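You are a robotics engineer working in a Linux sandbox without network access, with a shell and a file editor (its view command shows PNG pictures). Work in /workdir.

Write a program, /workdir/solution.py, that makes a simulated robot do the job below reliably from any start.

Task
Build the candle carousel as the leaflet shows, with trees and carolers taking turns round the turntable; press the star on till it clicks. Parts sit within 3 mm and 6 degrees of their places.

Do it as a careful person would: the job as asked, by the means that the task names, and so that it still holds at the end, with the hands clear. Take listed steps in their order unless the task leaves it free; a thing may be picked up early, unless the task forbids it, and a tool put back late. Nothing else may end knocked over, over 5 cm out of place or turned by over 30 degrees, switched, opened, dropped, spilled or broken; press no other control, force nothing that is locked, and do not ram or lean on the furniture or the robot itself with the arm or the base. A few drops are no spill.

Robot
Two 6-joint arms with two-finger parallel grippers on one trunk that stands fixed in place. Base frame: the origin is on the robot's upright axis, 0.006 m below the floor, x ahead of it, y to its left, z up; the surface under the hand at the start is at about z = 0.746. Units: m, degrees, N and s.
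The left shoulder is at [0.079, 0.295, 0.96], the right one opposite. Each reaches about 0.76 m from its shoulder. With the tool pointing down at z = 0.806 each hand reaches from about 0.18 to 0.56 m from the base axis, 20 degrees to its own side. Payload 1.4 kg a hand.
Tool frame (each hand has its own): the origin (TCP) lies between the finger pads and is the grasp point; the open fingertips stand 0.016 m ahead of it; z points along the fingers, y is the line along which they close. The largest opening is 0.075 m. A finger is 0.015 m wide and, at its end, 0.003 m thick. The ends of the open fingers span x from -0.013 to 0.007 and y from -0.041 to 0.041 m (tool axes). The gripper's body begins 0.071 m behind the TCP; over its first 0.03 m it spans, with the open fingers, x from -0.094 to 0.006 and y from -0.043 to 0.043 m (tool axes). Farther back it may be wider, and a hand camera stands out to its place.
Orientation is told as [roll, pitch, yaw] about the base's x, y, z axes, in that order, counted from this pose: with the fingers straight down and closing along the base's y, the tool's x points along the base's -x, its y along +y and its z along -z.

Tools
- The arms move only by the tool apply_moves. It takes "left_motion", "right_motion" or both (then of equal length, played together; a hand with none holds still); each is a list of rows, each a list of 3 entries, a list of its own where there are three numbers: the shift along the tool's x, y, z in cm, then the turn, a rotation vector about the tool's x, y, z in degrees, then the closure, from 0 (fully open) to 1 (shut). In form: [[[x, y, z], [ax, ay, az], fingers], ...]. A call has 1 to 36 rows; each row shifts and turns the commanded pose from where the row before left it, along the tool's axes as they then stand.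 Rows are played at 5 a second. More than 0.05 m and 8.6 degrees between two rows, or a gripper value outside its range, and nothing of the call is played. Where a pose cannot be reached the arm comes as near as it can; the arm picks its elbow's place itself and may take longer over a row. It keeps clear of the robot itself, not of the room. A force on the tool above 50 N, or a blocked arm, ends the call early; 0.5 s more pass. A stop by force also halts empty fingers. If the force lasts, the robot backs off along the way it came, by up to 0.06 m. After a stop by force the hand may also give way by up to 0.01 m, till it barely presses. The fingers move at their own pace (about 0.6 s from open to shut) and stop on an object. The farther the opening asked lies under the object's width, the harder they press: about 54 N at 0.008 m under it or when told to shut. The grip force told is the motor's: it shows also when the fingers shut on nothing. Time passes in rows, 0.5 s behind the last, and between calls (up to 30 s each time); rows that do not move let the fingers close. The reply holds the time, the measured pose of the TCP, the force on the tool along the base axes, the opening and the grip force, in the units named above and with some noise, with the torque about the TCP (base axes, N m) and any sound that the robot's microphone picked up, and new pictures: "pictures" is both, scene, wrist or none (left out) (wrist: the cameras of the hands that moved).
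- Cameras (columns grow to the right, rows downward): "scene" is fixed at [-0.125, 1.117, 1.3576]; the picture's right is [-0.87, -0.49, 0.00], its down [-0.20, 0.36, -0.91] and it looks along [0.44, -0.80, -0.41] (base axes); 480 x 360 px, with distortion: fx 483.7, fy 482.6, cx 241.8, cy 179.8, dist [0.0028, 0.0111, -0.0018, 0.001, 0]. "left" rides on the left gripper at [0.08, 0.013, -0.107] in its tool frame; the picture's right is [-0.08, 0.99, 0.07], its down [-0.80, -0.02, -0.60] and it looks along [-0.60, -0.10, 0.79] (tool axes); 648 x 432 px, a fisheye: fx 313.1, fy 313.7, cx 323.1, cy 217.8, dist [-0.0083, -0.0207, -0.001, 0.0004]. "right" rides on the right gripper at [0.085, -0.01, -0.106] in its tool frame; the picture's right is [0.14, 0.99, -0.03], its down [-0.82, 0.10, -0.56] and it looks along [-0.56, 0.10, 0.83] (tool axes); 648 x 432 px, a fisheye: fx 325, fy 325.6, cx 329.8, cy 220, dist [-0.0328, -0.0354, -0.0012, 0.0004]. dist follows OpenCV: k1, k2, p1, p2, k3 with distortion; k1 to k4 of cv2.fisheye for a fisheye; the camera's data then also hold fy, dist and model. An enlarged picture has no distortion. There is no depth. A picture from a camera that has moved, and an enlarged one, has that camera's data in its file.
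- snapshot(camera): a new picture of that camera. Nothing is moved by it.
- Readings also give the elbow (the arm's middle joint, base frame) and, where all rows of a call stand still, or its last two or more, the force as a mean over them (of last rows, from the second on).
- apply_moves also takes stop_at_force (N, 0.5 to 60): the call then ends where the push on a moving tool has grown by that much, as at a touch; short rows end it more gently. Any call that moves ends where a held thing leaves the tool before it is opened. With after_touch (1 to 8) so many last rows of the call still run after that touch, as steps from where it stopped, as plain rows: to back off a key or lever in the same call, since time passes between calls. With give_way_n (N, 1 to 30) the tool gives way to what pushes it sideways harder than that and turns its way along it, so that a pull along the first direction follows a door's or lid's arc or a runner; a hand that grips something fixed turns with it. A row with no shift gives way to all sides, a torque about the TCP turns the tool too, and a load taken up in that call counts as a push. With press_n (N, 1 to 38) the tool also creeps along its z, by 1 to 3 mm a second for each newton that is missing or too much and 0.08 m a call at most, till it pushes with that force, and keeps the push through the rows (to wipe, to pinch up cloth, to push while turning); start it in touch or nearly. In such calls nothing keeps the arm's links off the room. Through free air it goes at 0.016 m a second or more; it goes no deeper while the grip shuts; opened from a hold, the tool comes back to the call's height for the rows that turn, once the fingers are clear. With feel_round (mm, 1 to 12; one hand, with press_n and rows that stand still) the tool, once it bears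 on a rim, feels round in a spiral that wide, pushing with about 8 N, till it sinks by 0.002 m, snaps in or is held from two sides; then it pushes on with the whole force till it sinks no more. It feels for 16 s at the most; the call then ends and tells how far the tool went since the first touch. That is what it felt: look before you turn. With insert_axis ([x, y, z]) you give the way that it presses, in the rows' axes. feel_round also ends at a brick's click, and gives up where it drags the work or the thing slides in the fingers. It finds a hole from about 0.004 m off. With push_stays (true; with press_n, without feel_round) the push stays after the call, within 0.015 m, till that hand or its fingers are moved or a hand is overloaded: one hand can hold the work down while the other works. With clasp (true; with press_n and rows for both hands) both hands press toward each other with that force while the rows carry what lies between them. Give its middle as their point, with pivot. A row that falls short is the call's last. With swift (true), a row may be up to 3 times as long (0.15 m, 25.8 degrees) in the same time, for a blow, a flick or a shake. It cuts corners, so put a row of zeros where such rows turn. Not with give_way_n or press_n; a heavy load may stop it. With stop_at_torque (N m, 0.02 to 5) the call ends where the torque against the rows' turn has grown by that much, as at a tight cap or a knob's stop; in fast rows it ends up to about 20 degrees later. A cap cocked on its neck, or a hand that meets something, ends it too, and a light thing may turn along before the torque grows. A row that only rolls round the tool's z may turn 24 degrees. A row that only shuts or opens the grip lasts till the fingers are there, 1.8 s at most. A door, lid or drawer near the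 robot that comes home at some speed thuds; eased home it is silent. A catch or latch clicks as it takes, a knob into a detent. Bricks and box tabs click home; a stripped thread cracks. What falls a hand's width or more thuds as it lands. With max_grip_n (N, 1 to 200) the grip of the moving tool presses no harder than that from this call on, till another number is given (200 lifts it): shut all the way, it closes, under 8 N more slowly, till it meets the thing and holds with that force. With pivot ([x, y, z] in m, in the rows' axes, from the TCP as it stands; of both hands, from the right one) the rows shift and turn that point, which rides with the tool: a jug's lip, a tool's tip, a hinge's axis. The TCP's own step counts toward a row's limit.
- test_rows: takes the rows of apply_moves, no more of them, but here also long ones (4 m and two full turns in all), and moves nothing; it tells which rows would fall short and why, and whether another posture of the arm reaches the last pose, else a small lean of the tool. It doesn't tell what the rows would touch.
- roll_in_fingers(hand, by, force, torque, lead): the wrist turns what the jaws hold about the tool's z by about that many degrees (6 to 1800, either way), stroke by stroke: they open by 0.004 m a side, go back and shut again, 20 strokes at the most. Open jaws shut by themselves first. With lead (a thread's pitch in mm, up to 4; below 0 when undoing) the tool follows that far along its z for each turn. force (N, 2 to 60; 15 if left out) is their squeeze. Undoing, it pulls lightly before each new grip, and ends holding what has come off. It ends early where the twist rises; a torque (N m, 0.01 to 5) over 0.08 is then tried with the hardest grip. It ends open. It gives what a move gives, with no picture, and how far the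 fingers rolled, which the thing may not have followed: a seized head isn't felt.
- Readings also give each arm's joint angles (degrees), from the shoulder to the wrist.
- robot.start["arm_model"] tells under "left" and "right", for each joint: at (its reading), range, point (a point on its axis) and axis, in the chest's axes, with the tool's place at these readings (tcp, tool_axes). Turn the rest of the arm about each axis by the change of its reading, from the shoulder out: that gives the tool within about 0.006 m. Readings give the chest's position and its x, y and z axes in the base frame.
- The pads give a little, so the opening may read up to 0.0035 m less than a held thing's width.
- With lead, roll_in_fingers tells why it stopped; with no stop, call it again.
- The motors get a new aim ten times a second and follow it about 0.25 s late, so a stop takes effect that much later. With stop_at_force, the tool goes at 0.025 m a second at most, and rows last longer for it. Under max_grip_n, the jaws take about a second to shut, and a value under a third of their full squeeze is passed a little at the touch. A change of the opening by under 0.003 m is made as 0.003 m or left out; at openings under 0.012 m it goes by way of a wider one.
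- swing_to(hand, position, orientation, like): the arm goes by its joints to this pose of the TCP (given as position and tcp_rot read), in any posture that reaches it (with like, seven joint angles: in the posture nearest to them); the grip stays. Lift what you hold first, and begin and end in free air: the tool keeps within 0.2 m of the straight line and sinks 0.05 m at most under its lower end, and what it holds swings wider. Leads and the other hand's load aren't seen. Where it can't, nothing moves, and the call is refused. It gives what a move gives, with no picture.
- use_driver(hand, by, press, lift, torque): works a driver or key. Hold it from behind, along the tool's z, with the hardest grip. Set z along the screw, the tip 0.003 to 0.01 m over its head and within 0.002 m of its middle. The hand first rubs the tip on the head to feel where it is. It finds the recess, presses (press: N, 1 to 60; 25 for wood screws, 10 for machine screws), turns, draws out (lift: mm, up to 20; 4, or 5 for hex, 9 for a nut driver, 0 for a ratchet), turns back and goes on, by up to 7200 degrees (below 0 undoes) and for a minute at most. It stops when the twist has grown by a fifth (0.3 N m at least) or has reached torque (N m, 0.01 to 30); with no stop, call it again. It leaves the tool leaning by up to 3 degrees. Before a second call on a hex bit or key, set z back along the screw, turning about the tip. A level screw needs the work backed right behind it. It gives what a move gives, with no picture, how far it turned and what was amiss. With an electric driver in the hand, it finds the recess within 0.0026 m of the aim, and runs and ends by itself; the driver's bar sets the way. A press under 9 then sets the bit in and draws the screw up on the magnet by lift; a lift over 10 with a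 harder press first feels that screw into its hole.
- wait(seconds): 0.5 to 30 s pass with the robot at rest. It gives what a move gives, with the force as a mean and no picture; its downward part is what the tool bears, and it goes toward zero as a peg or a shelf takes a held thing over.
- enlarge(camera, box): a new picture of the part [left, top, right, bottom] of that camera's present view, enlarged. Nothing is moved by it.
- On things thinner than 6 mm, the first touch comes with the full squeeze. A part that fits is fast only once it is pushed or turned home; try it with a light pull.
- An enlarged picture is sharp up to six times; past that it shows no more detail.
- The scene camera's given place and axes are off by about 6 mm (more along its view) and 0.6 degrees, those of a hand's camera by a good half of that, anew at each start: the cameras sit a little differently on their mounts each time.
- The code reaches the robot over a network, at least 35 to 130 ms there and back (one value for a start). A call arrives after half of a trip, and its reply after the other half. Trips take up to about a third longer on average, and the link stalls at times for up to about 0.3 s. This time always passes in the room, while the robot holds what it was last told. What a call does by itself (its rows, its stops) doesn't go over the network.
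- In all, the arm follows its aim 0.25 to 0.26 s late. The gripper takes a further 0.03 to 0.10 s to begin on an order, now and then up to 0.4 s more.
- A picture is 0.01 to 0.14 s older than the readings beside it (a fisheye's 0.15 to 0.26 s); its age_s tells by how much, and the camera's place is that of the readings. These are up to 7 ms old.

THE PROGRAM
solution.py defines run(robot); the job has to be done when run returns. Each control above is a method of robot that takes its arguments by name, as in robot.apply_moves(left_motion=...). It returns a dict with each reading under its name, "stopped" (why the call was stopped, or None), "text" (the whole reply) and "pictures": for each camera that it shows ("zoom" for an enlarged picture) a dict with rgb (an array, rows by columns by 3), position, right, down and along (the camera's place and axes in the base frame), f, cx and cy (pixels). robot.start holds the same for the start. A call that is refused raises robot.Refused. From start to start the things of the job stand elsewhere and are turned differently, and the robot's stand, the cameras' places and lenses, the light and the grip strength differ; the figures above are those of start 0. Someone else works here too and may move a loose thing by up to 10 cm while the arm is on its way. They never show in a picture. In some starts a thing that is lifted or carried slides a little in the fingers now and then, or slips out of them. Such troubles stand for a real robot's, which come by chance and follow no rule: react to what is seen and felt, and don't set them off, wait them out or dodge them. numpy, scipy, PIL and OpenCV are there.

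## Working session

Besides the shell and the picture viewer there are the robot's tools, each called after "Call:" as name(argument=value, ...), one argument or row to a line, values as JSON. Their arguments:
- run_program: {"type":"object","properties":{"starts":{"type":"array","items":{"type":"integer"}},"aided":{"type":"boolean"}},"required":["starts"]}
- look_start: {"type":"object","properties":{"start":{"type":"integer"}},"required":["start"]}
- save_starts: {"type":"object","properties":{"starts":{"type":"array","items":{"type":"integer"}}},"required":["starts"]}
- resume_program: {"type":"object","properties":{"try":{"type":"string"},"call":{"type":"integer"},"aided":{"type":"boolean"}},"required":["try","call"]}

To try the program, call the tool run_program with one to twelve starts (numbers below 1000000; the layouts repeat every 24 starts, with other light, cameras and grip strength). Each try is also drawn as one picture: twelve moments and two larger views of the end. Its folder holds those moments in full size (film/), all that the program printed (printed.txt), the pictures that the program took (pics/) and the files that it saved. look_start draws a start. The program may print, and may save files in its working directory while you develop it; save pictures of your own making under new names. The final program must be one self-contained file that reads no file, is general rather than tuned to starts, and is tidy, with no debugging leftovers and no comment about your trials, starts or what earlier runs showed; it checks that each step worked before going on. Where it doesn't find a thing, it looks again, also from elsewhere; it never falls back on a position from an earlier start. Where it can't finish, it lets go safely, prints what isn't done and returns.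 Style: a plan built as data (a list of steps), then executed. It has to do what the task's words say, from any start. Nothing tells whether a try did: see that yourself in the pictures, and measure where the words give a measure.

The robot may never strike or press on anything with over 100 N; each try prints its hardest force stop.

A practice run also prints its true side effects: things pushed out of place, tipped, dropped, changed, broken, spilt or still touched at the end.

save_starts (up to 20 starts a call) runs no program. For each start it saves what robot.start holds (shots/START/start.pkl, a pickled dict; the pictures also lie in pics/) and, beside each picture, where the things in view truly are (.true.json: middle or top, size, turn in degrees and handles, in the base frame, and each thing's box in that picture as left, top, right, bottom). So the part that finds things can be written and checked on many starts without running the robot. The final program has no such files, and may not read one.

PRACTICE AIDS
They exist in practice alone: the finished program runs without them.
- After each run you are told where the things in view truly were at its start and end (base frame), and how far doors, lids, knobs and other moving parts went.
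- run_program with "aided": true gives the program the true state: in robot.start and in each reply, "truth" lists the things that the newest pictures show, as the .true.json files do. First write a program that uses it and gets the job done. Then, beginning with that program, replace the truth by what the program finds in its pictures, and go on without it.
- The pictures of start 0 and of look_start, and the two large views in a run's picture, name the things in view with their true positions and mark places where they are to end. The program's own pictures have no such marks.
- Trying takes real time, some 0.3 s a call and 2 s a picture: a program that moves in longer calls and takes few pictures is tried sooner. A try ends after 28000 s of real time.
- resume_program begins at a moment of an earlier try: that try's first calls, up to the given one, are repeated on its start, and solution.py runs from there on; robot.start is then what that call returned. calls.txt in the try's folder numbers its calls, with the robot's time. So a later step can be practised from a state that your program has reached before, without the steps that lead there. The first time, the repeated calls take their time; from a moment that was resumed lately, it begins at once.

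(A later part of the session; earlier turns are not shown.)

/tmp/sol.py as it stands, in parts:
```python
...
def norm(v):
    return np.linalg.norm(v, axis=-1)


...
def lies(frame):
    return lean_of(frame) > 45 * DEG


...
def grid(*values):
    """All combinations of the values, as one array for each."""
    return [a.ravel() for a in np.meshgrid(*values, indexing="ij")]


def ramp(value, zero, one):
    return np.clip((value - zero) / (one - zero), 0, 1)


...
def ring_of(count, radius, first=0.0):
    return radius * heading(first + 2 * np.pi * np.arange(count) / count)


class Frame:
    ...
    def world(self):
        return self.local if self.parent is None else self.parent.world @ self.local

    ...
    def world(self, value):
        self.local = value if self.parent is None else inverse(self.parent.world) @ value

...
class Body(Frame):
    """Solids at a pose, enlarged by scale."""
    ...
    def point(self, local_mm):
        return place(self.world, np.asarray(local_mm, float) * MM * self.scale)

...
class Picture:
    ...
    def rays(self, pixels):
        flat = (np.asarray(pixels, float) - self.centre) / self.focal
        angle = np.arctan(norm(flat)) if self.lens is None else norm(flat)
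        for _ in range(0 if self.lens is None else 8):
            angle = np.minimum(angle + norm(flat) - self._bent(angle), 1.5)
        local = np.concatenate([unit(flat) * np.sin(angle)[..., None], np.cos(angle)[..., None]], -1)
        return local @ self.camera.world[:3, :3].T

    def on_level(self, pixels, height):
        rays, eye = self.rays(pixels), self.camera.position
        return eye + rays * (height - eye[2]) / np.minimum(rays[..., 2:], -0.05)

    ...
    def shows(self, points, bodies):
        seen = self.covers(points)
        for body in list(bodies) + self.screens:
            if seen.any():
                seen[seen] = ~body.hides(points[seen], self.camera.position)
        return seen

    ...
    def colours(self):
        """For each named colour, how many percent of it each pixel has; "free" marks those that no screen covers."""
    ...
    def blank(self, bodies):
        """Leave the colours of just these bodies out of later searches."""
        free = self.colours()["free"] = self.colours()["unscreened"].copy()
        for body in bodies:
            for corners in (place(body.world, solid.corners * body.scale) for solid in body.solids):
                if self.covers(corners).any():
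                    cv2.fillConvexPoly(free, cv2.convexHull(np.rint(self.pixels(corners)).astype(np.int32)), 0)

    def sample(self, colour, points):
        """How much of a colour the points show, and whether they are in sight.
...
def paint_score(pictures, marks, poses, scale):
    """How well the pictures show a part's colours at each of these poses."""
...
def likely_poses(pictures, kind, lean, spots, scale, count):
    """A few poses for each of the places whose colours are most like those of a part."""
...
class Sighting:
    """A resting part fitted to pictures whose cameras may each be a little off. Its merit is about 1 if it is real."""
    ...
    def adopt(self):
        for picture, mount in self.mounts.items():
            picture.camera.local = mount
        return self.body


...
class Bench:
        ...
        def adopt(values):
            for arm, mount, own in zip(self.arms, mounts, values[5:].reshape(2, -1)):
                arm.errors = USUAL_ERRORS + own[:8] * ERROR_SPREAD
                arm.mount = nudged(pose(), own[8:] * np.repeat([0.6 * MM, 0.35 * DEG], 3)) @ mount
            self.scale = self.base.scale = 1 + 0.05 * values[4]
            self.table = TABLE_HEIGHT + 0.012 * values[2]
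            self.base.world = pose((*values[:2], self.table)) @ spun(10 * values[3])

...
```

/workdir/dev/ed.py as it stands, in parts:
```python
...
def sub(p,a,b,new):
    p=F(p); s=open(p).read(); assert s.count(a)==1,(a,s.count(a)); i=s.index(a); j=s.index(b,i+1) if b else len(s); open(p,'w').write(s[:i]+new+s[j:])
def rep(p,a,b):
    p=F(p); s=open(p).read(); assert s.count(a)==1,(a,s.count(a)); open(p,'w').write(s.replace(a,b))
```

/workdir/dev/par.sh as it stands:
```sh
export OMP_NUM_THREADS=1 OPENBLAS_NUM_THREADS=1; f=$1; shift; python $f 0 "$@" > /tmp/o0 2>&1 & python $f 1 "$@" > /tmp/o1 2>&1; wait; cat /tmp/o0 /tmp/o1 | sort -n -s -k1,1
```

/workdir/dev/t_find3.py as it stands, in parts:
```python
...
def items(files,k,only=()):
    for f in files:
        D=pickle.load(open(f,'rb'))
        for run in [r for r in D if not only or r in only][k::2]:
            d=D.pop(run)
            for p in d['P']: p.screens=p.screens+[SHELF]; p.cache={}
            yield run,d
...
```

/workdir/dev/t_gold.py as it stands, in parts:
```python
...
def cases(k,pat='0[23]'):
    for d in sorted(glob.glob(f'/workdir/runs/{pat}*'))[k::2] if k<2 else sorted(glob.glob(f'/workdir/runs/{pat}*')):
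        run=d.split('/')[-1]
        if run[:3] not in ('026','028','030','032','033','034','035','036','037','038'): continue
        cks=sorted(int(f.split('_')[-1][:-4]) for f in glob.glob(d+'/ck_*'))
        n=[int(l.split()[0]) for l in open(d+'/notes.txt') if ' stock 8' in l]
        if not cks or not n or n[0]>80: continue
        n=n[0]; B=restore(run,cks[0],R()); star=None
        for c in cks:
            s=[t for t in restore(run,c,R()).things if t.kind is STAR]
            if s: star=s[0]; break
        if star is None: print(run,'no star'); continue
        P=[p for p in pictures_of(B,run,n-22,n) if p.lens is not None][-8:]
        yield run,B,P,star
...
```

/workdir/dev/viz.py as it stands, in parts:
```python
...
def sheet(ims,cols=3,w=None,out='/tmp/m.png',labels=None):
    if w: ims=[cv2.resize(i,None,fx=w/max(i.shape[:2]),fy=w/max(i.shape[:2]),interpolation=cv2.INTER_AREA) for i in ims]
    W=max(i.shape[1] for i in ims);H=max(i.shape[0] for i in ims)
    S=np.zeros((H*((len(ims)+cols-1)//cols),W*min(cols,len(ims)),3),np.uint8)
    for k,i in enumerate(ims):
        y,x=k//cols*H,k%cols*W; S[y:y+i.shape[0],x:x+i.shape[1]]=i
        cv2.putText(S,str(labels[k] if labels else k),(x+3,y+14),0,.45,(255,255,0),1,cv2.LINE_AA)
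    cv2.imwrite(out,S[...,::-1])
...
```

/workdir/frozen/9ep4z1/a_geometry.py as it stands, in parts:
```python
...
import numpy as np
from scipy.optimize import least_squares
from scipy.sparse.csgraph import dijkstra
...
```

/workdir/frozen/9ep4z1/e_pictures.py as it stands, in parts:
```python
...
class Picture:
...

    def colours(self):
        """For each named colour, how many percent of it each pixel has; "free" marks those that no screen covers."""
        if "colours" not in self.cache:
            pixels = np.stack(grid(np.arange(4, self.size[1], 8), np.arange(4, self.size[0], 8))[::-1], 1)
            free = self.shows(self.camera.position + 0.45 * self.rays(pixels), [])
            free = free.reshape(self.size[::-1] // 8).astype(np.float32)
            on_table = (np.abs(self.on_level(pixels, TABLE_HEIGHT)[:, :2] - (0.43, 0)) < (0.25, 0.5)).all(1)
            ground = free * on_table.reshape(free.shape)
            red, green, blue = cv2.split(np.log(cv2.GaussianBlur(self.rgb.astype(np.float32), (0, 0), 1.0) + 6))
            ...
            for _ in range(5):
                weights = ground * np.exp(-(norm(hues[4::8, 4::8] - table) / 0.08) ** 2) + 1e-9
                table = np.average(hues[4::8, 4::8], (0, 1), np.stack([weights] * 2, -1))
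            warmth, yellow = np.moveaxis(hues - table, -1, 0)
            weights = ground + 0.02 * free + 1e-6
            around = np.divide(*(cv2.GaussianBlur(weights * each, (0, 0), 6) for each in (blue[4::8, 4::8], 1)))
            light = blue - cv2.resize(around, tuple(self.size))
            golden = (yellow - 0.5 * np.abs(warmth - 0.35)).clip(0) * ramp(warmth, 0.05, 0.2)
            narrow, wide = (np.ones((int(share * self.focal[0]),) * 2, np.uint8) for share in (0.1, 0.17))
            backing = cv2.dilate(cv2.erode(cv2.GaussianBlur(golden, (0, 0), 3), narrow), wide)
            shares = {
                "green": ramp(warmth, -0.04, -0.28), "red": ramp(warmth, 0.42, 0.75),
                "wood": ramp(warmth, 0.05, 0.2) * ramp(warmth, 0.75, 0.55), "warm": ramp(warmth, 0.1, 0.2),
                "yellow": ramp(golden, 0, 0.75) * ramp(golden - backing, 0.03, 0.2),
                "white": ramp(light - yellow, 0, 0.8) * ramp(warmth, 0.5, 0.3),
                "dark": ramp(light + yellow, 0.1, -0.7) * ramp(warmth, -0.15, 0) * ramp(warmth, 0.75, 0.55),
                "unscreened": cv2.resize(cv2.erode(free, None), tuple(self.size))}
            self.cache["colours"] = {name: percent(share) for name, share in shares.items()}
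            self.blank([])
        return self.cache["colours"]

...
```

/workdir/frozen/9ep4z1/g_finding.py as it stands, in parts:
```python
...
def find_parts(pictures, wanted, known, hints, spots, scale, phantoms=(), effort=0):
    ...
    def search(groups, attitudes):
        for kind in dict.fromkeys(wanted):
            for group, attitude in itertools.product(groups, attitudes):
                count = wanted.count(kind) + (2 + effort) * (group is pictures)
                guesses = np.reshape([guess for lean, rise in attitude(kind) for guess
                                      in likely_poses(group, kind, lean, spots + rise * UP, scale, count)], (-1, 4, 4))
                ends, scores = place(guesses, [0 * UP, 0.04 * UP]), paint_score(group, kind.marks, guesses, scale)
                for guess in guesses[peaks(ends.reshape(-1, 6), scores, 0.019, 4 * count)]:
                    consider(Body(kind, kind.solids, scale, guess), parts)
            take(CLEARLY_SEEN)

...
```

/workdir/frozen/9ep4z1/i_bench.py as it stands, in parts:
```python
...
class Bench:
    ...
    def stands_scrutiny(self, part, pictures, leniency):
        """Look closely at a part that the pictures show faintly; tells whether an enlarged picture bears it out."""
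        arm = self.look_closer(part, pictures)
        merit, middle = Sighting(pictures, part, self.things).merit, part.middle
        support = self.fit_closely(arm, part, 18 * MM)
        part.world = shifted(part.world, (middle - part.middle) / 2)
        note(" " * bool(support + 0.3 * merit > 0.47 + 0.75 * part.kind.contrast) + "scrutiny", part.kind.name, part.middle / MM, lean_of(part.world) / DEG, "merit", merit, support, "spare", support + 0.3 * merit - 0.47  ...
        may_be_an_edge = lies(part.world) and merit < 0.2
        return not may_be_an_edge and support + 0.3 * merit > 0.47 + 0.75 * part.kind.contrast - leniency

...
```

```bash
cd /workdir/dev && sed -i "s/if ' stock 8' in l/if ' stock ' in l/; s/'026','028'/'020','021','022','024','026','028'/" t_gold.py && grep -h " stock" ../runs/026_start55/notes.txt ../runs/028_start63/notes.txt ../runs/028_start66/notes.txt | cut -c1-100; cat > t_gold2.py <<'E'
from t_gold import *
for run,B,P,star in cases(int(sys.argv[1]),'03'):
    others=[t for t in B.things if t.kind is not STAR]
    s=Sighting(P,Body(STAR,STAR.solids,B.scale,star.world),others,reach=10*MM); b=s.adopt()
    rack=[t for t in others if t.kind is RACK][0]; fan=[t for t in others if t.kind is FAN][0]
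    sets={'star':b.point(np.array([(0,0,5),(0,0,9),(0,0,23),(0,0,27),(0,0,33),(0,-6,29),(0,6,29)])),'rack':rack.point(np.c_[tuple(grid((-90,-60,-30),(-90,-50,0),(6,)))]),'block':rack.point(np.array([(-92,50,35.5),(-76,66,35.5),(-92,66,35.5)])),'fan':fan.point(ring_of(8,60)+10*UP),'base':B.base.point(ring_of(4,35)+17*UP)}
    out={k:[] for k in sets}
    for p in P:
        red,green,blue=cv2.split(np.log(cv2.GaussianBlur(p.rgb.astype(np.float32),(0,0),1.0)+6)); hues=np.stack([red-green,green-blue],-1)
        pixels=np.stack(grid(np.arange(4,p.size[1],8),np.arange(4,p.size[0],8))[::-1],1); free=p.shows(p.camera.position+.45*p.rays(pixels),[]).reshape(p.size[::-1]//8)
        ground=free*(np.abs(p.on_level(pixels,TABLE_HEIGHT)[:,:2]-(.43,0))<(.25,.5)).all(1).reshape(free.shape); table=TABLE_HUE
        for _ in range(5):
            w=ground*np.exp(-(norm(hues[4::8,4::8]-table)/.08)**2)+1e-9; table=np.average(hues[4::8,4::8],(0,1),np.stack([w]*2,-1))
        tl=np.average(red[4::8,4::8],weights=w)
        for k,pts in sets.items():
            ok=p.shows(pts,[o for o in others if o.kind in (SPINDLE,PILLAR,CANDLE,TREE,CAROLER)]); u,v=np.rint(p.pixels(pts[ok])).astype(int).T
            out[k]+=list(np.c_[hues[v,u]-table,red[v,u]-tl])
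    print(run[9:],*['%s %5.2f %5.2f %5.2f |'%(k,*np.median(v,0)) for k,v in out.items()])
E
sh par.sh t_gold2.py
```

```text
43 t68 stock 6 ((cross 0.95) (pillar 0.76) (tree 0.81) (star 0.97) (pillar 0.74)) ()
581 t833 stock 8 () ()
41 t74 stock 6 ((cross 0.87) (turntable 0.78) (candle 0.78) (candle 0.75)) ()
73 star  0.22  0.79 -0.04 | rack  0.36 -0.03  0.45 | block  0.41 -0.06 -0.33 | fan  0.32  0.06  0.52 | base  0.29  0.23  0.72 |
74 star  0.33  0.65  0.27 | rack  0.33  0.03  0.12 | block  0.39  0.04 -0.05 | fan  0.38  0.30  0.59 | base  0.34  0.34  0.73 |
75 star  0.37  1.44  0.16 | rack  0.41  0.11  0.50 | block  0.47  0.07 -0.22 | fan  0.34  0.30  0.57 | base  0.35  0.07  0.57 |
76 star  0.35  0.77  0.55 | rack  0.30  0.09  0.42 | block  0.37  0.06  0.08 | fan  0.26  0.03  0.41 | base  0.36  0.09  0.40 |
77 star  0.39  0.90  0.12 | rack  0.35  0.32  0.04 | block  0.40  0.27 -0.33 | fan  0.35  0.34  0.37 | base  0.34  0.24  0.55 |
78 star  0.41  0.81  0.62 | rack  0.29  0.40  0.61 | block  0.34  0.42  0.25 | fan  0.33  0.08  0.58 | base  0.35  0.09  0.69 |
89 star  0.32  1.18  0.54 | rack  0.29  0.08  0.62 | block  0.33  0.07 -0.22 | fan  0.31  0.11  0.55 | base  0.29  0.09  0.73 |
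92 star  0.49  0.98  0.44 | rack  0.43  0.12  0.55 | block  0.49  0.10  0.05 | fan  0.37  0.30  0.66 | base  0.30  0.28  0.56 |
94 star  0.43  1.16  0.43 | rack  0.33  0.01  0.33 | block  0.39 -0.01 -0.02 | fan  0.31 -0.10  0.50 | base  0.33 -0.09  0.56 |
95 star  0.28  1.37  0.51 | rack  0.29  0.09  0.45 | block  0.34  0.06 -0.20 | fan  0.28  0.12  0.67 | base  0.35  0.19  0.72 |
96 star  0.52  1.11  0.52 | rack  0.45  0.13  0.65 | block  0.51  0.12  0.05 | fan  0.27  0.09  0.59 | base  0.33  0.22  0.72 |
119 star  0.40  0.44  0.08 | rack  0.45 -0.04  0.34 | block  0.52 -0.05 -0.16 | fan  0.47 -0.06  0.62 | base  0.43 -0.10  0.53 |
127 star  0.24  0.54  0.44 | rack  0.22 -0.01  0.34 | block  0.26 -0.01  0.05 | fan  0.31 -0.03  0.51 | base  0.31  0.10  0.73 |
128 star  0.37  0.43  0.40 | rack  0.36  0.02  0.47 | block  0.43  0.02 -0.29 | fan  0.35 -0.02  0.58 | base  0.29 -0.02  0.62 |
129 star  0.46  0.71  0.56 | rack  0.27  0.03  0.47 | block  0.28 -0.01  0.07 | fan  0.27  0.37  0.63 | base  0.21  0.09  0.72 |
130 star  0.32  0.61  0.58 | rack  0.33  0.05  0.60 | block  0.37  0.06  0.04 | fan  0.30  0.42  0.77 | base  0.26  0.44  0.71 |
131 star  0.34  1.20  0.64 | rack  0.32  0.35  0.45 | block  0.36  0.26  0.02 | fan  0.37  0.15  0.23 | base  0.29  0.10  0.63 |
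132 star  0.35  0.75  0.36 | rack  0.30 -0.00  0.34 | block  0.35 -0.03 -0.22 | fan  0.36  0.26  0.61 | base  0.39  0.12  0.66 |
133 star  0.39  0.51  0.41 | rack  0.24  0.14  0.33 | block  0.27  0.16 -0.33 | fan  0.29  0.25  0.54 | base  0.28  0.10  0.59 |
134 star  0.44  1.77  0.47 | rack  0.37 -0.09  0.46 | block  0.41 -0.11  0.04 | fan  0.33  0.13  0.43 | base  0.35  0.12  0.57 |
135 star  0.42  0.68  0.52 | rack  0.27  0.38  0.19 | block  0.33  0.43  0.01 | fan  0.29 -0.00  0.58 | base  0.32 -0.03  0.62 |
136 star  0.30  0.65  0.70 | rack  0.35  0.07  0.59 | block  0.39  0.02  0.09 | fan  0.28  0.03  0.46 | base  0.36  0.18  0.71 |
137 star  0.41  0.56  0.67 | rack  0.30  0.52  0.58 | block  0.34  0.55 -0.32 | fan  0.22  0.31  0.55 | base  0.28  0.42  0.71 |
152 star  0.36  0.81  0.13 | rack  0.32  0.28  0.26 | block  0.39  0.30 -0.56 | fan  0.24  0.17  0.45 | base  0.31  0.19  0.54 |
```

```bash
cd /workdir/dev && cat ed.py && cp -r ../src /tmp/src_034 && python - <<'E'
from ed import *
rep('e','''            shares = {
                "green"''','''            step = int(self.focal[0] / 75)
            plain = np.log(cv2.resize(cv2.medianBlur(self.rgb[::step, ::step].copy(), 13), tuple(self.size)) + 6.0)
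            glow = (red - plain[..., 0]).clip(max=0.3) / 2 + red - green - plain[..., 0] + plain[..., 1]
            shares = {
                "green"''')
rep('e','ramp(golden - backing, 0.03, 0.2)','ramp(np.maximum(golden - backing, glow), 0.03, 0.2)')
E
sed -i 's/n=\[int(l.split()\[0\]) for l in open(d+.\/notes.txt.) if . stock . in l\]/n=[(int(l.split()[0]),int(l.split()[3])) for l in open(d+"\/notes.txt") if " stock " in l and l.split()[3].isdigit()]/; s/n\[0\]>80/n[0][0]>80/; s/n=n\[0\]; B=/n,cnt=n[0]; B=/; s/\[-8:\]/[-cnt:]/' t_gold.py; sed -i "s/'020','021','022','024',//" t_gold.py; time sh par.sh t_gold.py
```

```text
import glob
def F(p): return glob.glob('/workdir/src/'+p+'*')[0] if len(p)==1 else p
def sub(p,a,b,new):
    p=F(p); s=open(p).read(); assert s.count(a)==1,(a,s.count(a)); i=s.index(a); j=s.index(b,i+1) if b else len(s); open(p,'w').write(s[:i]+new+s[j:])
def rep(p,a,b):
    p=F(p); s=open(p).read(); assert s.count(a)==1,(a,s.count(a)); open(p,'w').write(s.replace(a,b))
55 true m1.23 paint 0.51 | found m1.16 e3 | phantom m0.51 3s
56 true m0.87 paint 0.23 | found m0.87 e4 | phantom m0.50 6s
57 true m1.09 paint 0.89 | found m1.08 e2 | phantom m0.44 3s
58 true m1.23 paint 0.82 | found m1.21 e2 | phantom m0.50 3s
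59 true m1.49 paint 0.67 | found m1.46 e1 | phantom m0.46 3s
60 true m1.01 paint 0.87 | found m1.00 e6 | phantom m0.53 2s
63 true m1.13 paint 0.91 | found m1.15 e1 | phantom 2s
64 true m0.67 paint 0.53 | found m1.24 e15 WRONG | phantom m0.35 6s
65 true m1.10 paint 0.74 | found m1.13 e2 | phantom m0.43 2s
67 true m1.07 paint 0.44 | found m1.08 e3 | phantom 2s
69 true m1.06 paint 0.72 | found m1.03 e1 | phantom 3s
70 true m1.13 paint 0.88 | found m1.17 e1 | phantom m0.58 3s
71 true m0.65 paint 0.34 | found m0.79 e12 WRONG | phantom m0.60 4s
73 true m1.11 paint 0.83 | found m1.12 e1 | phantom m0.78 3s
74 true m1.07 paint 0.70 | found m1.08 e2 | phantom 3s
75 true m1.17 paint 0.84 | found m1.18 e2 | phantom m0.67 3s
76 true m1.20 paint 0.72 | found m1.14 e2 | phantom m0.38 3s
77 true m0.85 paint 0.56 | found m0.83 e1 | phantom m0.50 1s
78 true m0.90 paint 0.81 | found m0.91 e3 | phantom m0.48 3s
89 true m1.09 paint 0.87 | found m1.11 e1 | phantom 3s
92 true m1.04 paint 0.77 | found m0.89 e1 | phantom m0.38 3s
94 true m1.13 paint 0.78 | found m1.13 e1 | phantom m0.35 3s
95 true m1.01 paint 0.78 | found m1.02 e2 | phantom m0.42 3s
96 true m1.02 paint 0.75 | found m1.01 e1 | phantom m0.36 3s
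119 true m0.94 paint 0.70 | found m0.90 e6 | phantom m0.43 2s
127 true m1.19 paint 0.58 | found m1.20 e2 | phantom 2s
128 true m1.37 paint 0.53 | found m1.32 e2 | phantom m0.45 3s
129 true m1.08 paint 0.73 | found m1.10 e3 | phantom m0.55 2s
130 true m1.29 paint 0.73 | found m1.29 e2 | phantom m0.46 3s
131 true m1.20 paint 0.86 | found m1.22 e1 | phantom m0.48 4s
132 true m1.05 paint 0.81 | found m1.07 e2 | phantom m0.54 3s
133 true m1.16 paint 0.63 | found m1.17 e2 | phantom m0.48 3s
134 true m0.88 paint 0.92 | found m0.86 e4 | phantom m0.59 3s
135 true m1.02 paint 0.56 | found m1.01 e2 | phantom m0.55 3s
136 true m1.40 paint 0.70 | found m1.40 e2 | phantom m0.50 3s
137 true m0.88 paint 0.54 | found m0.55 e211 WRONG | phantom m0.55 8s
152 true m1.35 paint 0.77 | found m1.28 e3 | phantom m0.37 3s
real	3m12.246s
user	5m58.031s
sys	0m0.978s
```

```bash
cd /workdir/dev && cat > t_gold3.py <<'E'
from t_gold import *
ims=[];lab=[]
for pat in sys.argv[1:]:
  for run,B,P,star in cases(2,pat):
    others=[t for t in B.things if t.kind is not STAR]
    for t in others:
        if t.kind is RACK: Sighting(P,Body(RACK,RACK.solids,B.scale,t.world),reach=16*MM).adopt()
    for p in P: p.blank([t for t in others if t.kind is not RACK])
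    spots=B.spots(3*MM)+4*MM*UP
    a,s=np.sum([p.sample('yellow',spots+.011*UP) for p in P],0); sh=(a/(s+.6))
    k=norm(spots-star.middle).argmin(); print(run,np.sort(sh)[::-1][[0,100,312,1000]],sh[norm((spots-star.middle)[:,:2])<.02].max())
    im=np.repeat((sh*255).astype(np.uint8)[:,None],3,1); im[k]=(255,0,0); im=cv2.resize(im.reshape(140,-1,3),None,fx=3,fy=3,interpolation=0)
    ims.append(im[:, 60:1040]); lab.append(run)
    for p in P[1:8:2]: ims.append(np.repeat((p.colours()['yellow']*(p.colours()['free']/100)*2.5).astype(np.uint8)[...,None],3,2)); lab.append(p.call)
sheet(ims,2,None,labels=lab)
E
python t_gold3.py 034_start137
```

```text
034_start137 [0.78 0.63 0.55 0.45] 0.7017857142857142
```

View /tmp/m.png

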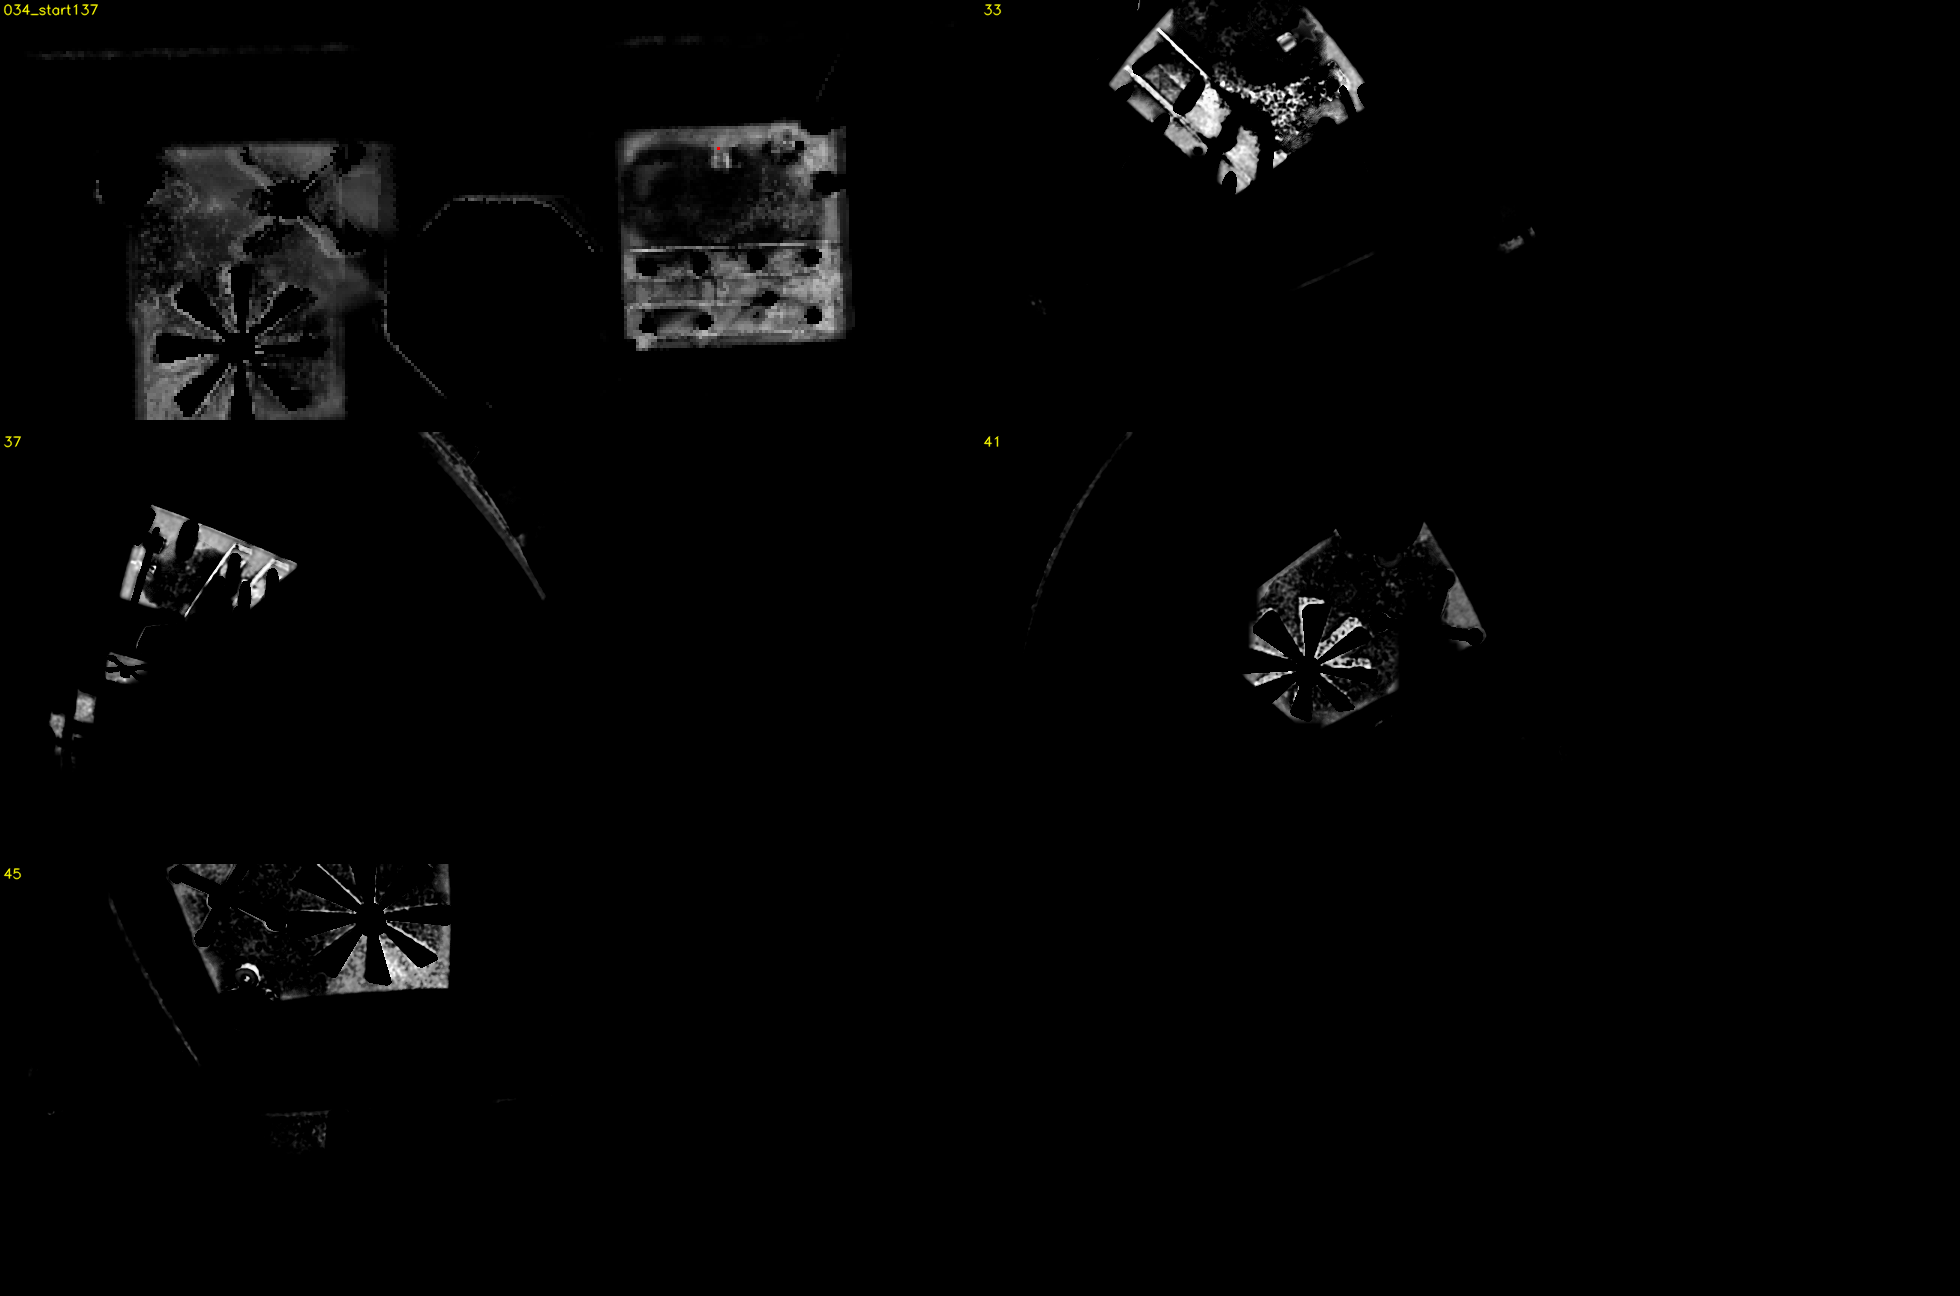

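```bash
cd /workdir/dev && head -22 ../src/a_geometry.py && python - <<'E'
from ed import *
sub('e','            narrow, wide = (np.ones','            shares = {\n','''            glow = np.maximum(self.excess(golden), self.excess(np.minimum(warmth, 0.6) + red / 2))
''')
rep('e','ramp(np.maximum(golden - backing, glow), 0.03, 0.2)','ramp(glow, 0.02, 0.17)')
rep('e','''    def colours(self):''','''    def excess(self, values):
        """By how much each pixel's value lies above those of most pixels round it."""
        step = int(self.focal[0] / 50)
        return values - cv2.resize(percentile_filter(values[::step, ::step], 75, 15), tuple(self.size))

    def colours(self):''')
rep('a','from scipy.optimize','from scipy.ndimage import percentile_filter\nfrom scipy.optimize')
E
python t_gold3.py 034_start137;  time sh par.sh t_gold.py
```

```text
import itertools
from collections.abc import Callable, Sequence
from contextlib import suppress
from dataclasses import dataclass, replace
from functools import lru_cache

import cv2
import numpy as np
from scipy.optimize import least_squares
from scipy.sparse.csgraph import dijkstra
from scipy.spatial import ConvexHull
from scipy.spatial.distance import cdist
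from scipy.spatial.transform import Rotation

MM = 0.001
DEG = np.pi / 180
UP = np.array([0.0, 0.0, 1.0])
HANDS = ("left", "right")
FINGERS_DOWN = np.diag([-1.0, 1.0, -1.0])


class Trouble(Exception):
034_start137 [0.75 0.54 0.41 0.27] 0.6767857142857143
55 true m1.31 paint 0.60 | found m1.31 e3 | phantom m0.55 3s
56 true m0.97 paint 0.29 | found m0.94 e8 | phantom m0.39 5s
57 true m1.09 paint 0.86 | found m1.04 e1 | phantom m0.49 2s
58 true m1.23 paint 0.82 | found m1.21 e2 | phantom m0.47 2s
59 true m1.50 paint 0.74 | found m1.51 e1 | phantom m0.32 2s
60 true m1.01 paint 0.88 | found m1.00 e6 | phantom m0.53 2s
63 true m1.13 paint 0.91 | found m1.15 e1 | phantom 2s
64 true m0.68 paint 0.54 | found m1.24 e15 WRONG | phantom m0.36 2s
65 true m1.10 paint 0.75 | found m1.13 e2 | phantom m0.44 2s
67 true m1.07 paint 0.44 | found m1.08 e3 | phantom 2s
69 true m1.07 paint 0.73 | found m1.03 e1 | phantom m0.36 2s
70 true m1.11 paint 0.91 | found m1.17 e1 | phantom m0.46 2s
71 true m0.64 paint 0.33 | found m0.79 e12 WRONG | phantom m0.62 4s
73 true m1.11 paint 0.83 | found m1.12 e1 | phantom m0.87 3s
74 true m1.07 paint 0.72 | found m1.08 e2 | phantom 3s
75 true m1.17 paint 0.87 | found m1.18 e2 | phantom m0.42 3s
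76 true m1.18 paint 0.75 | found m1.14 e2 | phantom 3s
77 true m1.03 paint 0.52 | found m0.87 e1 | phantom m0.52 1s
78 true m0.90 paint 0.83 | found m0.91 e3 | phantom m0.78 3s
89 true m1.09 paint 0.87 | found m1.11 e1 | phantom 3s
92 true m1.04 paint 0.78 | found m0.89 e1 | phantom m0.38 3s
94 true m1.13 paint 0.80 | found m1.13 e1 | phantom m0.52 3s
95 true m1.01 paint 0.77 | found m1.02 e2 | phantom 3s
96 true m1.03 paint 0.78 | found m1.01 e1 | phantom m0.43 3s
119 true m0.94 paint 0.70 | found m0.90 e6 | phantom m0.43 2s
127 true m1.19 paint 0.58 | found m1.20 e2 | phantom 2s
128 true m1.40 paint 0.54 | found m1.34 e2 | phantom m0.43 3s
129 true m1.08 paint 0.73 | found m1.10 e3 | phantom m0.55 2s
130 true m1.29 paint 0.73 | found m1.29 e2 | phantom m0.57 3s
131 true m1.21 paint 0.93 | found m1.21 e1 | phantom m0.30 3s
132 true m1.05 paint 0.81 | found m1.07 e2 | phantom m0.58 3s
133 true m1.16 paint 0.63 | found m1.17 e2 | phantom m0.48 3s
134 true m0.88 paint 0.94 | found m0.86 e4 | phantom m0.42 3s
135 true m1.15 paint 0.70 | found m1.16 e2 | phantom m0.56 3s
136 true m1.40 paint 0.72 | found m1.40 e2 | phantom m0.50 3s
137 true m0.90 paint 0.43 | found m0.49 e208 WRONG | phantom m0.54 8s
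152 true m1.35 paint 0.86 | found m1.28 e3 | phantom m0.37 3s
real	2m59.183s
user	5m31.809s
sys	0m0.790s
```

View /tmp/m.png

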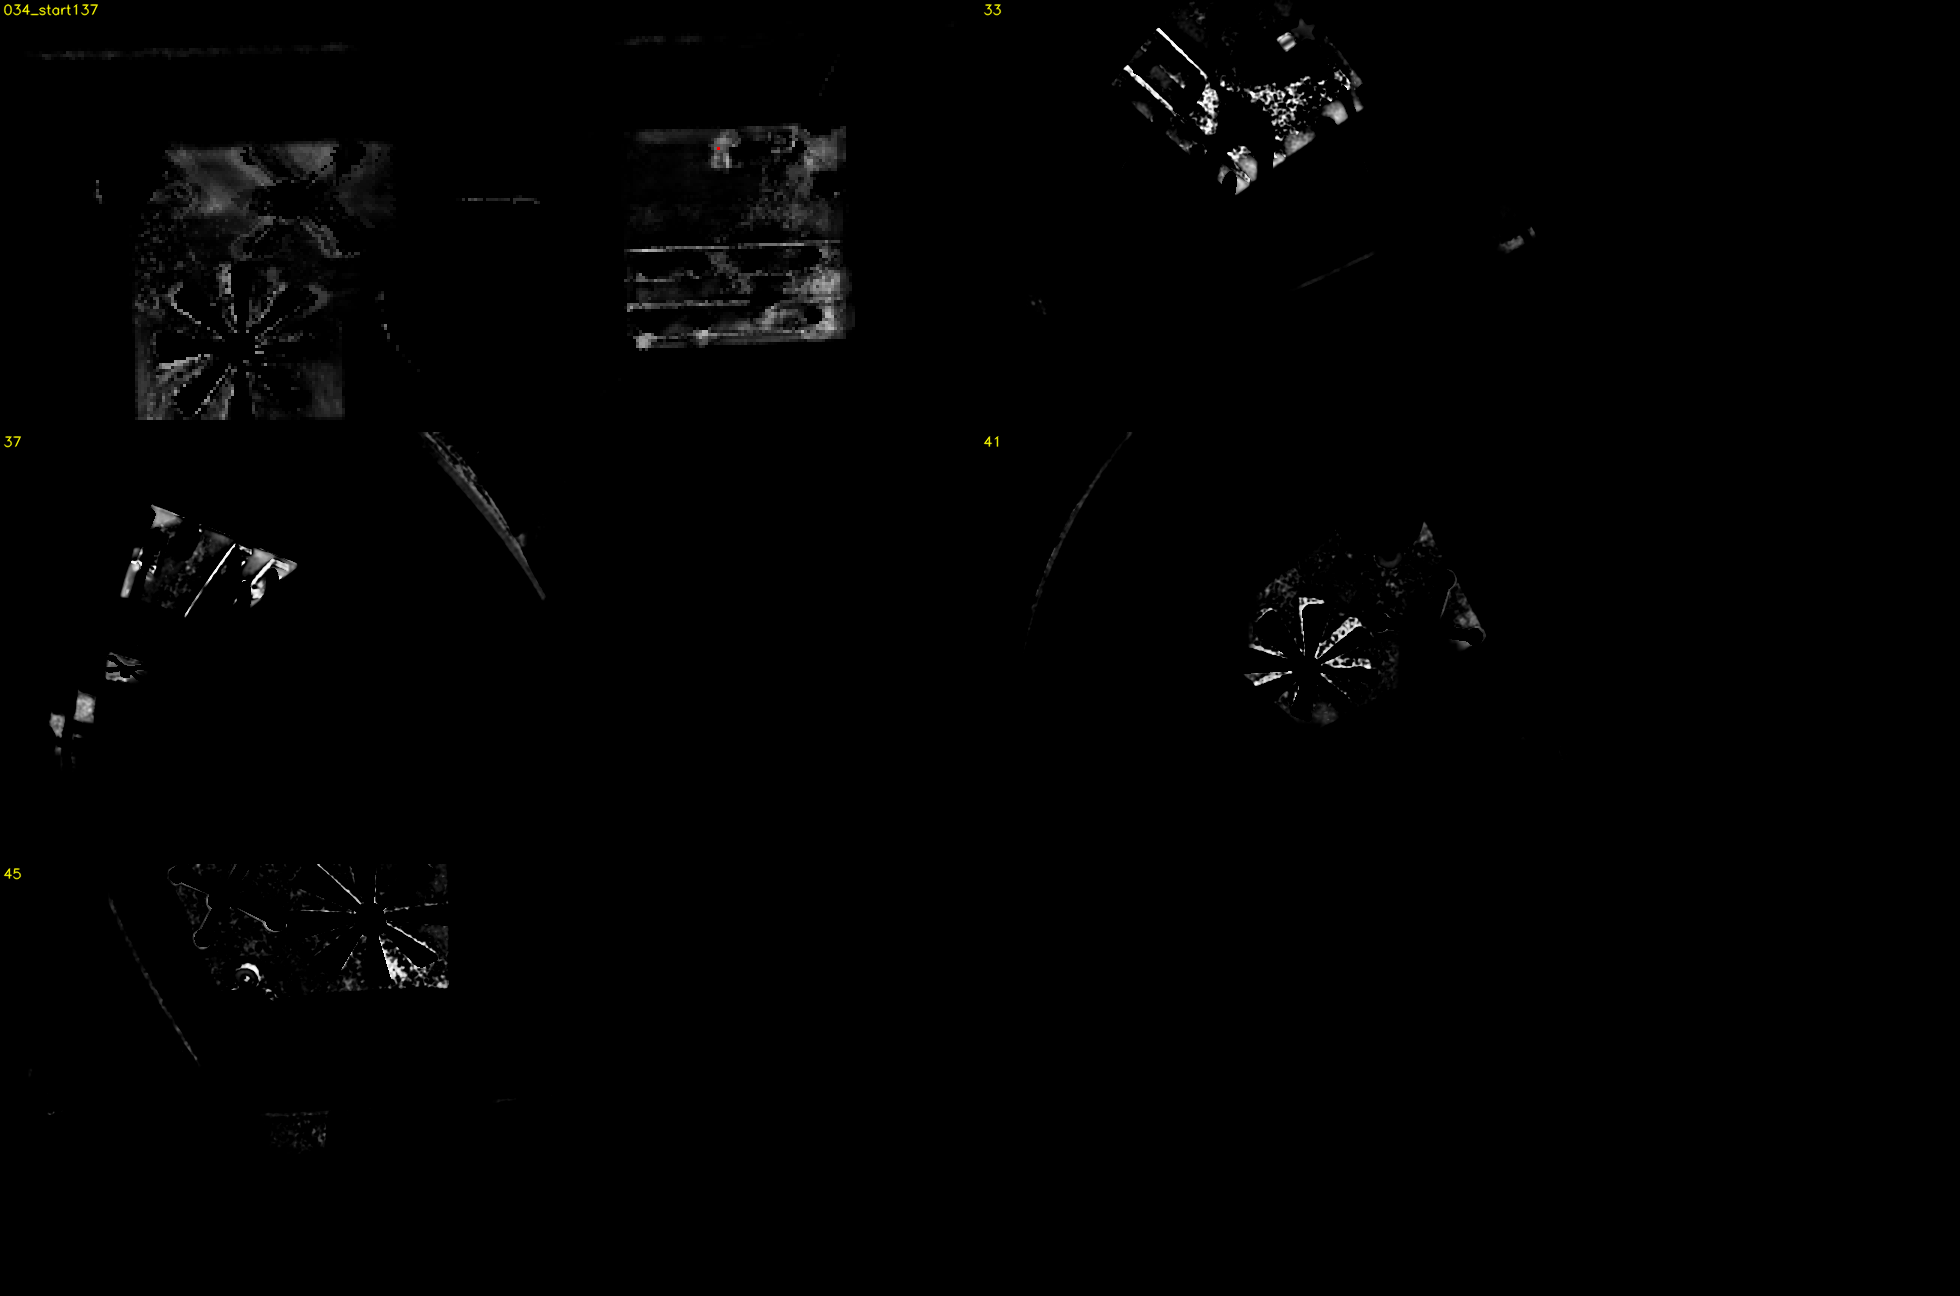

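```bash
cd /workdir/dev && python - <<'E'
from ed import *
rep('e','self.excess(golden), self','self.excess(golden + red / 5), self')
E
cat > t_gold4.py <<'E'
from t_gold import *
import load
for pat in sys.argv[1:]:
  for run,B,P,star in cases(2,pat):
    others=[t for t in B.things if t.kind is not STAR]
    for t in others:
        if t.kind is RACK: Sighting(P,Body(RACK,RACK.solids,B.scale,t.world),reach=16*MM).adopt()
    for p in P: p.blank([t for t in others if t.kind is not RACK])
    spots=B.spots(3*MM)+4*MM*UP
    s=Sighting(P,Body(STAR,STAR.solids,B.scale,star.world),others); print('true',s.body.middle/MM,s.body.world[:3,2],s.merit)
    for lean in (0,STAR.fallen):
        for g in likely_poses(P,STAR,lean,spots,B.scale,5):
            b=Body(STAR,STAR.solids,B.scale,g); m=b.middle; s=Sighting(P,b,others)
            print(lean,(m/MM).round(),g[:3,2],paint_score(P,STAR.marks,g[None],B.scale),'merit %.2f'%s.merit,(b.middle/MM).round(),b.world[:3,2])
E
python t_gold4.py 034_start137
```

```text
true [222.61 231.86 737.6 ] [-0.98  0.08 -0.16] 0.8350089839921596
0 [415. 149. 752.] [0. 0. 1.] [0.37] merit 0.31 [415. 148. 751.] [ 0. -0.  1.]
0 [358. 335. 752.] [0. 0. 1.] [0.32] merit 0.16 [358. 335. 756.] [-0.  0.  1.]
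0 [404. 341. 752.] [0. 0. 1.] [0.32] merit 0.19 [407. 342. 749.] [0. 0. 1.]
0 [ 439. -322.  752.] [0. 0. 1.] [0.3] merit 0.13 [ 440. -330.  754.] [0. 0. 1.]
0 [ 458. -301.  752.] [0. 0. 1.] [0.29] merit 0.00 [ 457. -297.  748.] [0. 0. 1.]
1.7627825445142729 [ 431. -318.  739.] [-0.   -0.98 -0.19] [0.53] merit 0.02 [ 431. -317.  739.] [-0.04 -0.98 -0.19]
1.7627825445142729 [ 433. -310.  749.] [-0.69  0.69 -0.19] [0.48] merit 0.00 [ 430. -319.  750.] [-0.79  0.59 -0.18]
1.7627825445142729 [398. 338. 739.] [ 0.95 -0.25 -0.19] [0.51] merit 0.27 [397. 332. 739.] [ 0.99 -0.05 -0.14]
1.7627825445142729 [374. 342. 739.] [-0.85  0.49 -0.19] [0.47] merit 0.31 [372. 342. 737.] [-0.9   0.39 -0.21]
1.7627825445142729 [400. 342. 739.] [ 0.85  0.49 -0.19] [0.43] merit 0.00 [400. 342. 739.] [ 0.85  0.49 -0.19]
1.7627825445142729 [391. 327. 739.] [-0.25  0.95 -0.19] [0.42] merit 0.00 [391. 327. 739.] [-0.25  0.95 -0.19]
1.7627825445142729 [364. 341. 739.] [ 0.85 -0.49 -0.19] [0.48] merit 0.13 [372. 341. 740.] [ 0.88 -0.45 -0.16]
1.7627825445142729 [363. 339. 749.] [-0.95  0.25 -0.19] [0.44] merit 0.24 [363. 331. 749.] [-0.98  0.13 -0.12]
1.7627825445142729 [359. 330. 739.] [ 0.25  0.95 -0.19] [0.37] merit 0.27 [367. 332. 738.] [ 0.28  0.94 -0.21]
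1.7627825445142729 [364. 332. 739.] [-0.69 -0.69 -0.19] [0.36] merit 0.22 [373. 331. 741.] [-0.73 -0.64 -0.24]
1.7627825445142729 [219. 231. 739.] [-0.95  0.25 -0.19] [0.43] merit 0.86 [222. 231. 739.] [-0.98  0.07 -0.16]
1.7627825445142729 [223. 227. 739.] [-0.85 -0.49 -0.19] [0.35] merit 0.22 [222. 231. 740.] [-0.78 -0.6  -0.19]
1.7627825445142729 [227. 233. 739.] [ 0.95 -0.25 -0.19] [0.25] merit 0.35 [230. 232. 739.] [ 1.   -0.06 -0.07]
1.7627825445142729 [226. 238. 739.] [ 0.85  0.49 -0.19] [0.24] merit 0.29 [216. 231. 736.] [ 0.83  0.52 -0.21]
1.7627825445142729 [421. 162. 749.] [ 0.25  0.95 -0.19] [0.42] merit 0.20 [412. 167. 747.] [ 0.1   0.98 -0.17]
1.7627825445142729 [411. 140. 739.] [-0.49 -0.85 -0.19] [0.41] merit 0.20 [411. 142. 739.] [-0.57 -0.8  -0.18]
1.7627825445142729 [411. 161. 739.] [-0.69  0.69 -0.19] [0.34] merit 0.27 [415. 155. 739.] [-0.71  0.68 -0.17]
1.7627825445142729 [428. 152. 739.] [ 0.95  0.25 -0.19] [0.31] merit 0.00 [434. 147. 738.] [ 0.92  0.36 -0.16]
```

```bash
cd /workdir/dev && python - <<'E'
from ed import *
rep('g','(2 + effort) * (group is pictures)','(2 + effort) * (1 + (kind is STAR)) * (group is pictures)')
rep('i','may_be_an_edge = lies(part.world) and merit < 0.2','may_be_an_edge = lies(part.world) and merit < 0.2 and part.kind is not STAR')
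E
time sh par.sh t_gold.py | awk '{print $1,$3,$5,$8,$9,$10,$11,$12,$13}' | paste - -
```

```text
55 m1.32 0.60 m1.32 e3 | phantom m0.42 4s	56 m0.98 0.32 m0.96 e5 | phantom m0.37 3s
57 m1.09 0.86 m1.04 e1 | phantom m0.44 3s	58 m1.23 0.82 m1.22 e2 | phantom m0.46 3s
59 m1.52 0.74 m1.51 e1 | phantom 3s 	60 m1.01 0.88 m1.00 e6 | phantom m0.53 3s
63 m1.13 0.91 m1.15 e1 | phantom 2s 	64 m0.71 0.50 m1.17 e19 WRONG | phantom m0.38
65 m1.10 0.75 m1.13 e2 | phantom m0.40 4s	67 m1.08 0.45 m1.09 e3 | phantom 1s 
69 m1.06 0.76 m1.03 e1 | phantom 3s 	70 m1.08 0.91 m1.17 e1 | phantom m0.59 3s
71 m0.57 0.29 m0.78 e12 WRONG | phantom m0.36	73 m1.11 0.83 m1.12 e1 | phantom m0.73 4s
74 m1.07 0.71 m1.08 e2 | phantom 4s 	75 m1.17 0.87 m1.18 e2 | phantom m0.42 5s
76 m1.18 0.78 m1.14 e2 | phantom 5s 	77 m0.88 0.65 m0.87 e1 | phantom m0.50 1s
78 m0.95 0.86 m0.95 e3 | phantom m0.78 4s	89 m1.09 0.87 m1.11 e1 | phantom 3s 
92 m1.04 0.78 m0.89 e1 | phantom m0.38 4s	94 m1.14 0.79 m1.13 e1 | phantom m0.54 4s
95 m0.98 0.80 m1.00 e5 | phantom 5s 	96 m1.02 0.77 m1.01 e1 | phantom m0.36 5s
119 m1.00 0.67 m0.97 e2 | phantom m0.38 7s	127 m1.19 0.58 m1.20 e2 | phantom 2s 
128 m1.40 0.54 m1.34 e2 | phantom 4s 	129 m1.08 0.73 m1.10 e3 | phantom 4s 
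130 m1.30 0.72 m1.29 e2 | phantom m0.35 4s	131 m1.14 0.91 m1.21 e1 | phantom m0.58 5s
132 m1.05 0.81 m1.07 e2 | phantom m0.50 5s	133 m1.16 0.62 m1.17 e2 | phantom m0.35 3s
134 m0.88 0.94 m0.86 e4 | phantom m0.42 5s	135 m1.15 0.69 m1.12 e2 | phantom m0.55 4s
136 m1.40 0.72 m1.40 e2 | phantom m0.50 4s	137 m0.85 0.44 m0.86 e2 | phantom m0.49 5s
152 m1.35 0.86 m1.28 e3 | phantom m0.39 4s	
real	3m35.395s
user	6m25.729s
sys	0m0.:00s
```

```bash
cd /workdir/dev && sed -n 20,32p ../src/a_geometry.py && grep -n "no room\|STAGE\|MOVE star\|close star" ../runs/034_start152/notes.txt | tail -22 | cut -c1-170; (time sh par.sh t_find3.py) 2>&1 | cut -c1-200
```

```text
FINGERS_DOWN = np.diag([-1.0, 1.0, -1.0])


class Trouble(Exception):
    """A step did not work."""


# ---------------------------------------------------------------- geometry

def unit(v):
    v = np.asarray(v, float)
    return v / (np.linalg.norm(v, axis=-1, keepdims=True) + 1e-12)

344:489 t722 STAGE star left 9.64 for 83.47 hold (9)
346:493 t750   close star [0.4 -0.2 -0.8 1.8 -9.4 -0.3] (0.85)
353:506 t772 MOVE star [0.0 0.0 33.0] left 2.29 tilt 72.00 (30)
355:509 t773   close star [3.4 2.2 -2.0 -10.3 20.8 -3.8] (0.86)
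356:509 t773 TROUBLE put the star on the fan : there is no room to grip the star 
362:538 t825 MOVE star [0.0 0.0 33.0] left 5.70 tilt 80.00 (30)
364:541 t831   close star [0.4 -0.3 -1.4 -6.4 8.0 1.9] (0.86)
365:541 t831 TROUBLE put the star on the fan : there is no room to grip the star 
371:569 t886 STAGE star left 7.22 for 10.03 hold (9)
373:572 t909   close star [1.1 -0.7 -0.8 0.3 0.4 0.1] (0.88)
380:582 t930 MOVE star [0.0 0.0 33.0] left 3.26 tilt 72.00 (30)
382:585 t932   close star [-0.6 -0.2 -3.5 4.6 1.8 -0.5] (0.91)
401:615 t979   close star [-0.5 1.8 -2.0 -0.9 -0.5 0.4] (0.90)
Still running in the background as job /tmp/bash_jobs.1000/1c591651f3aa (pid 17672).
```

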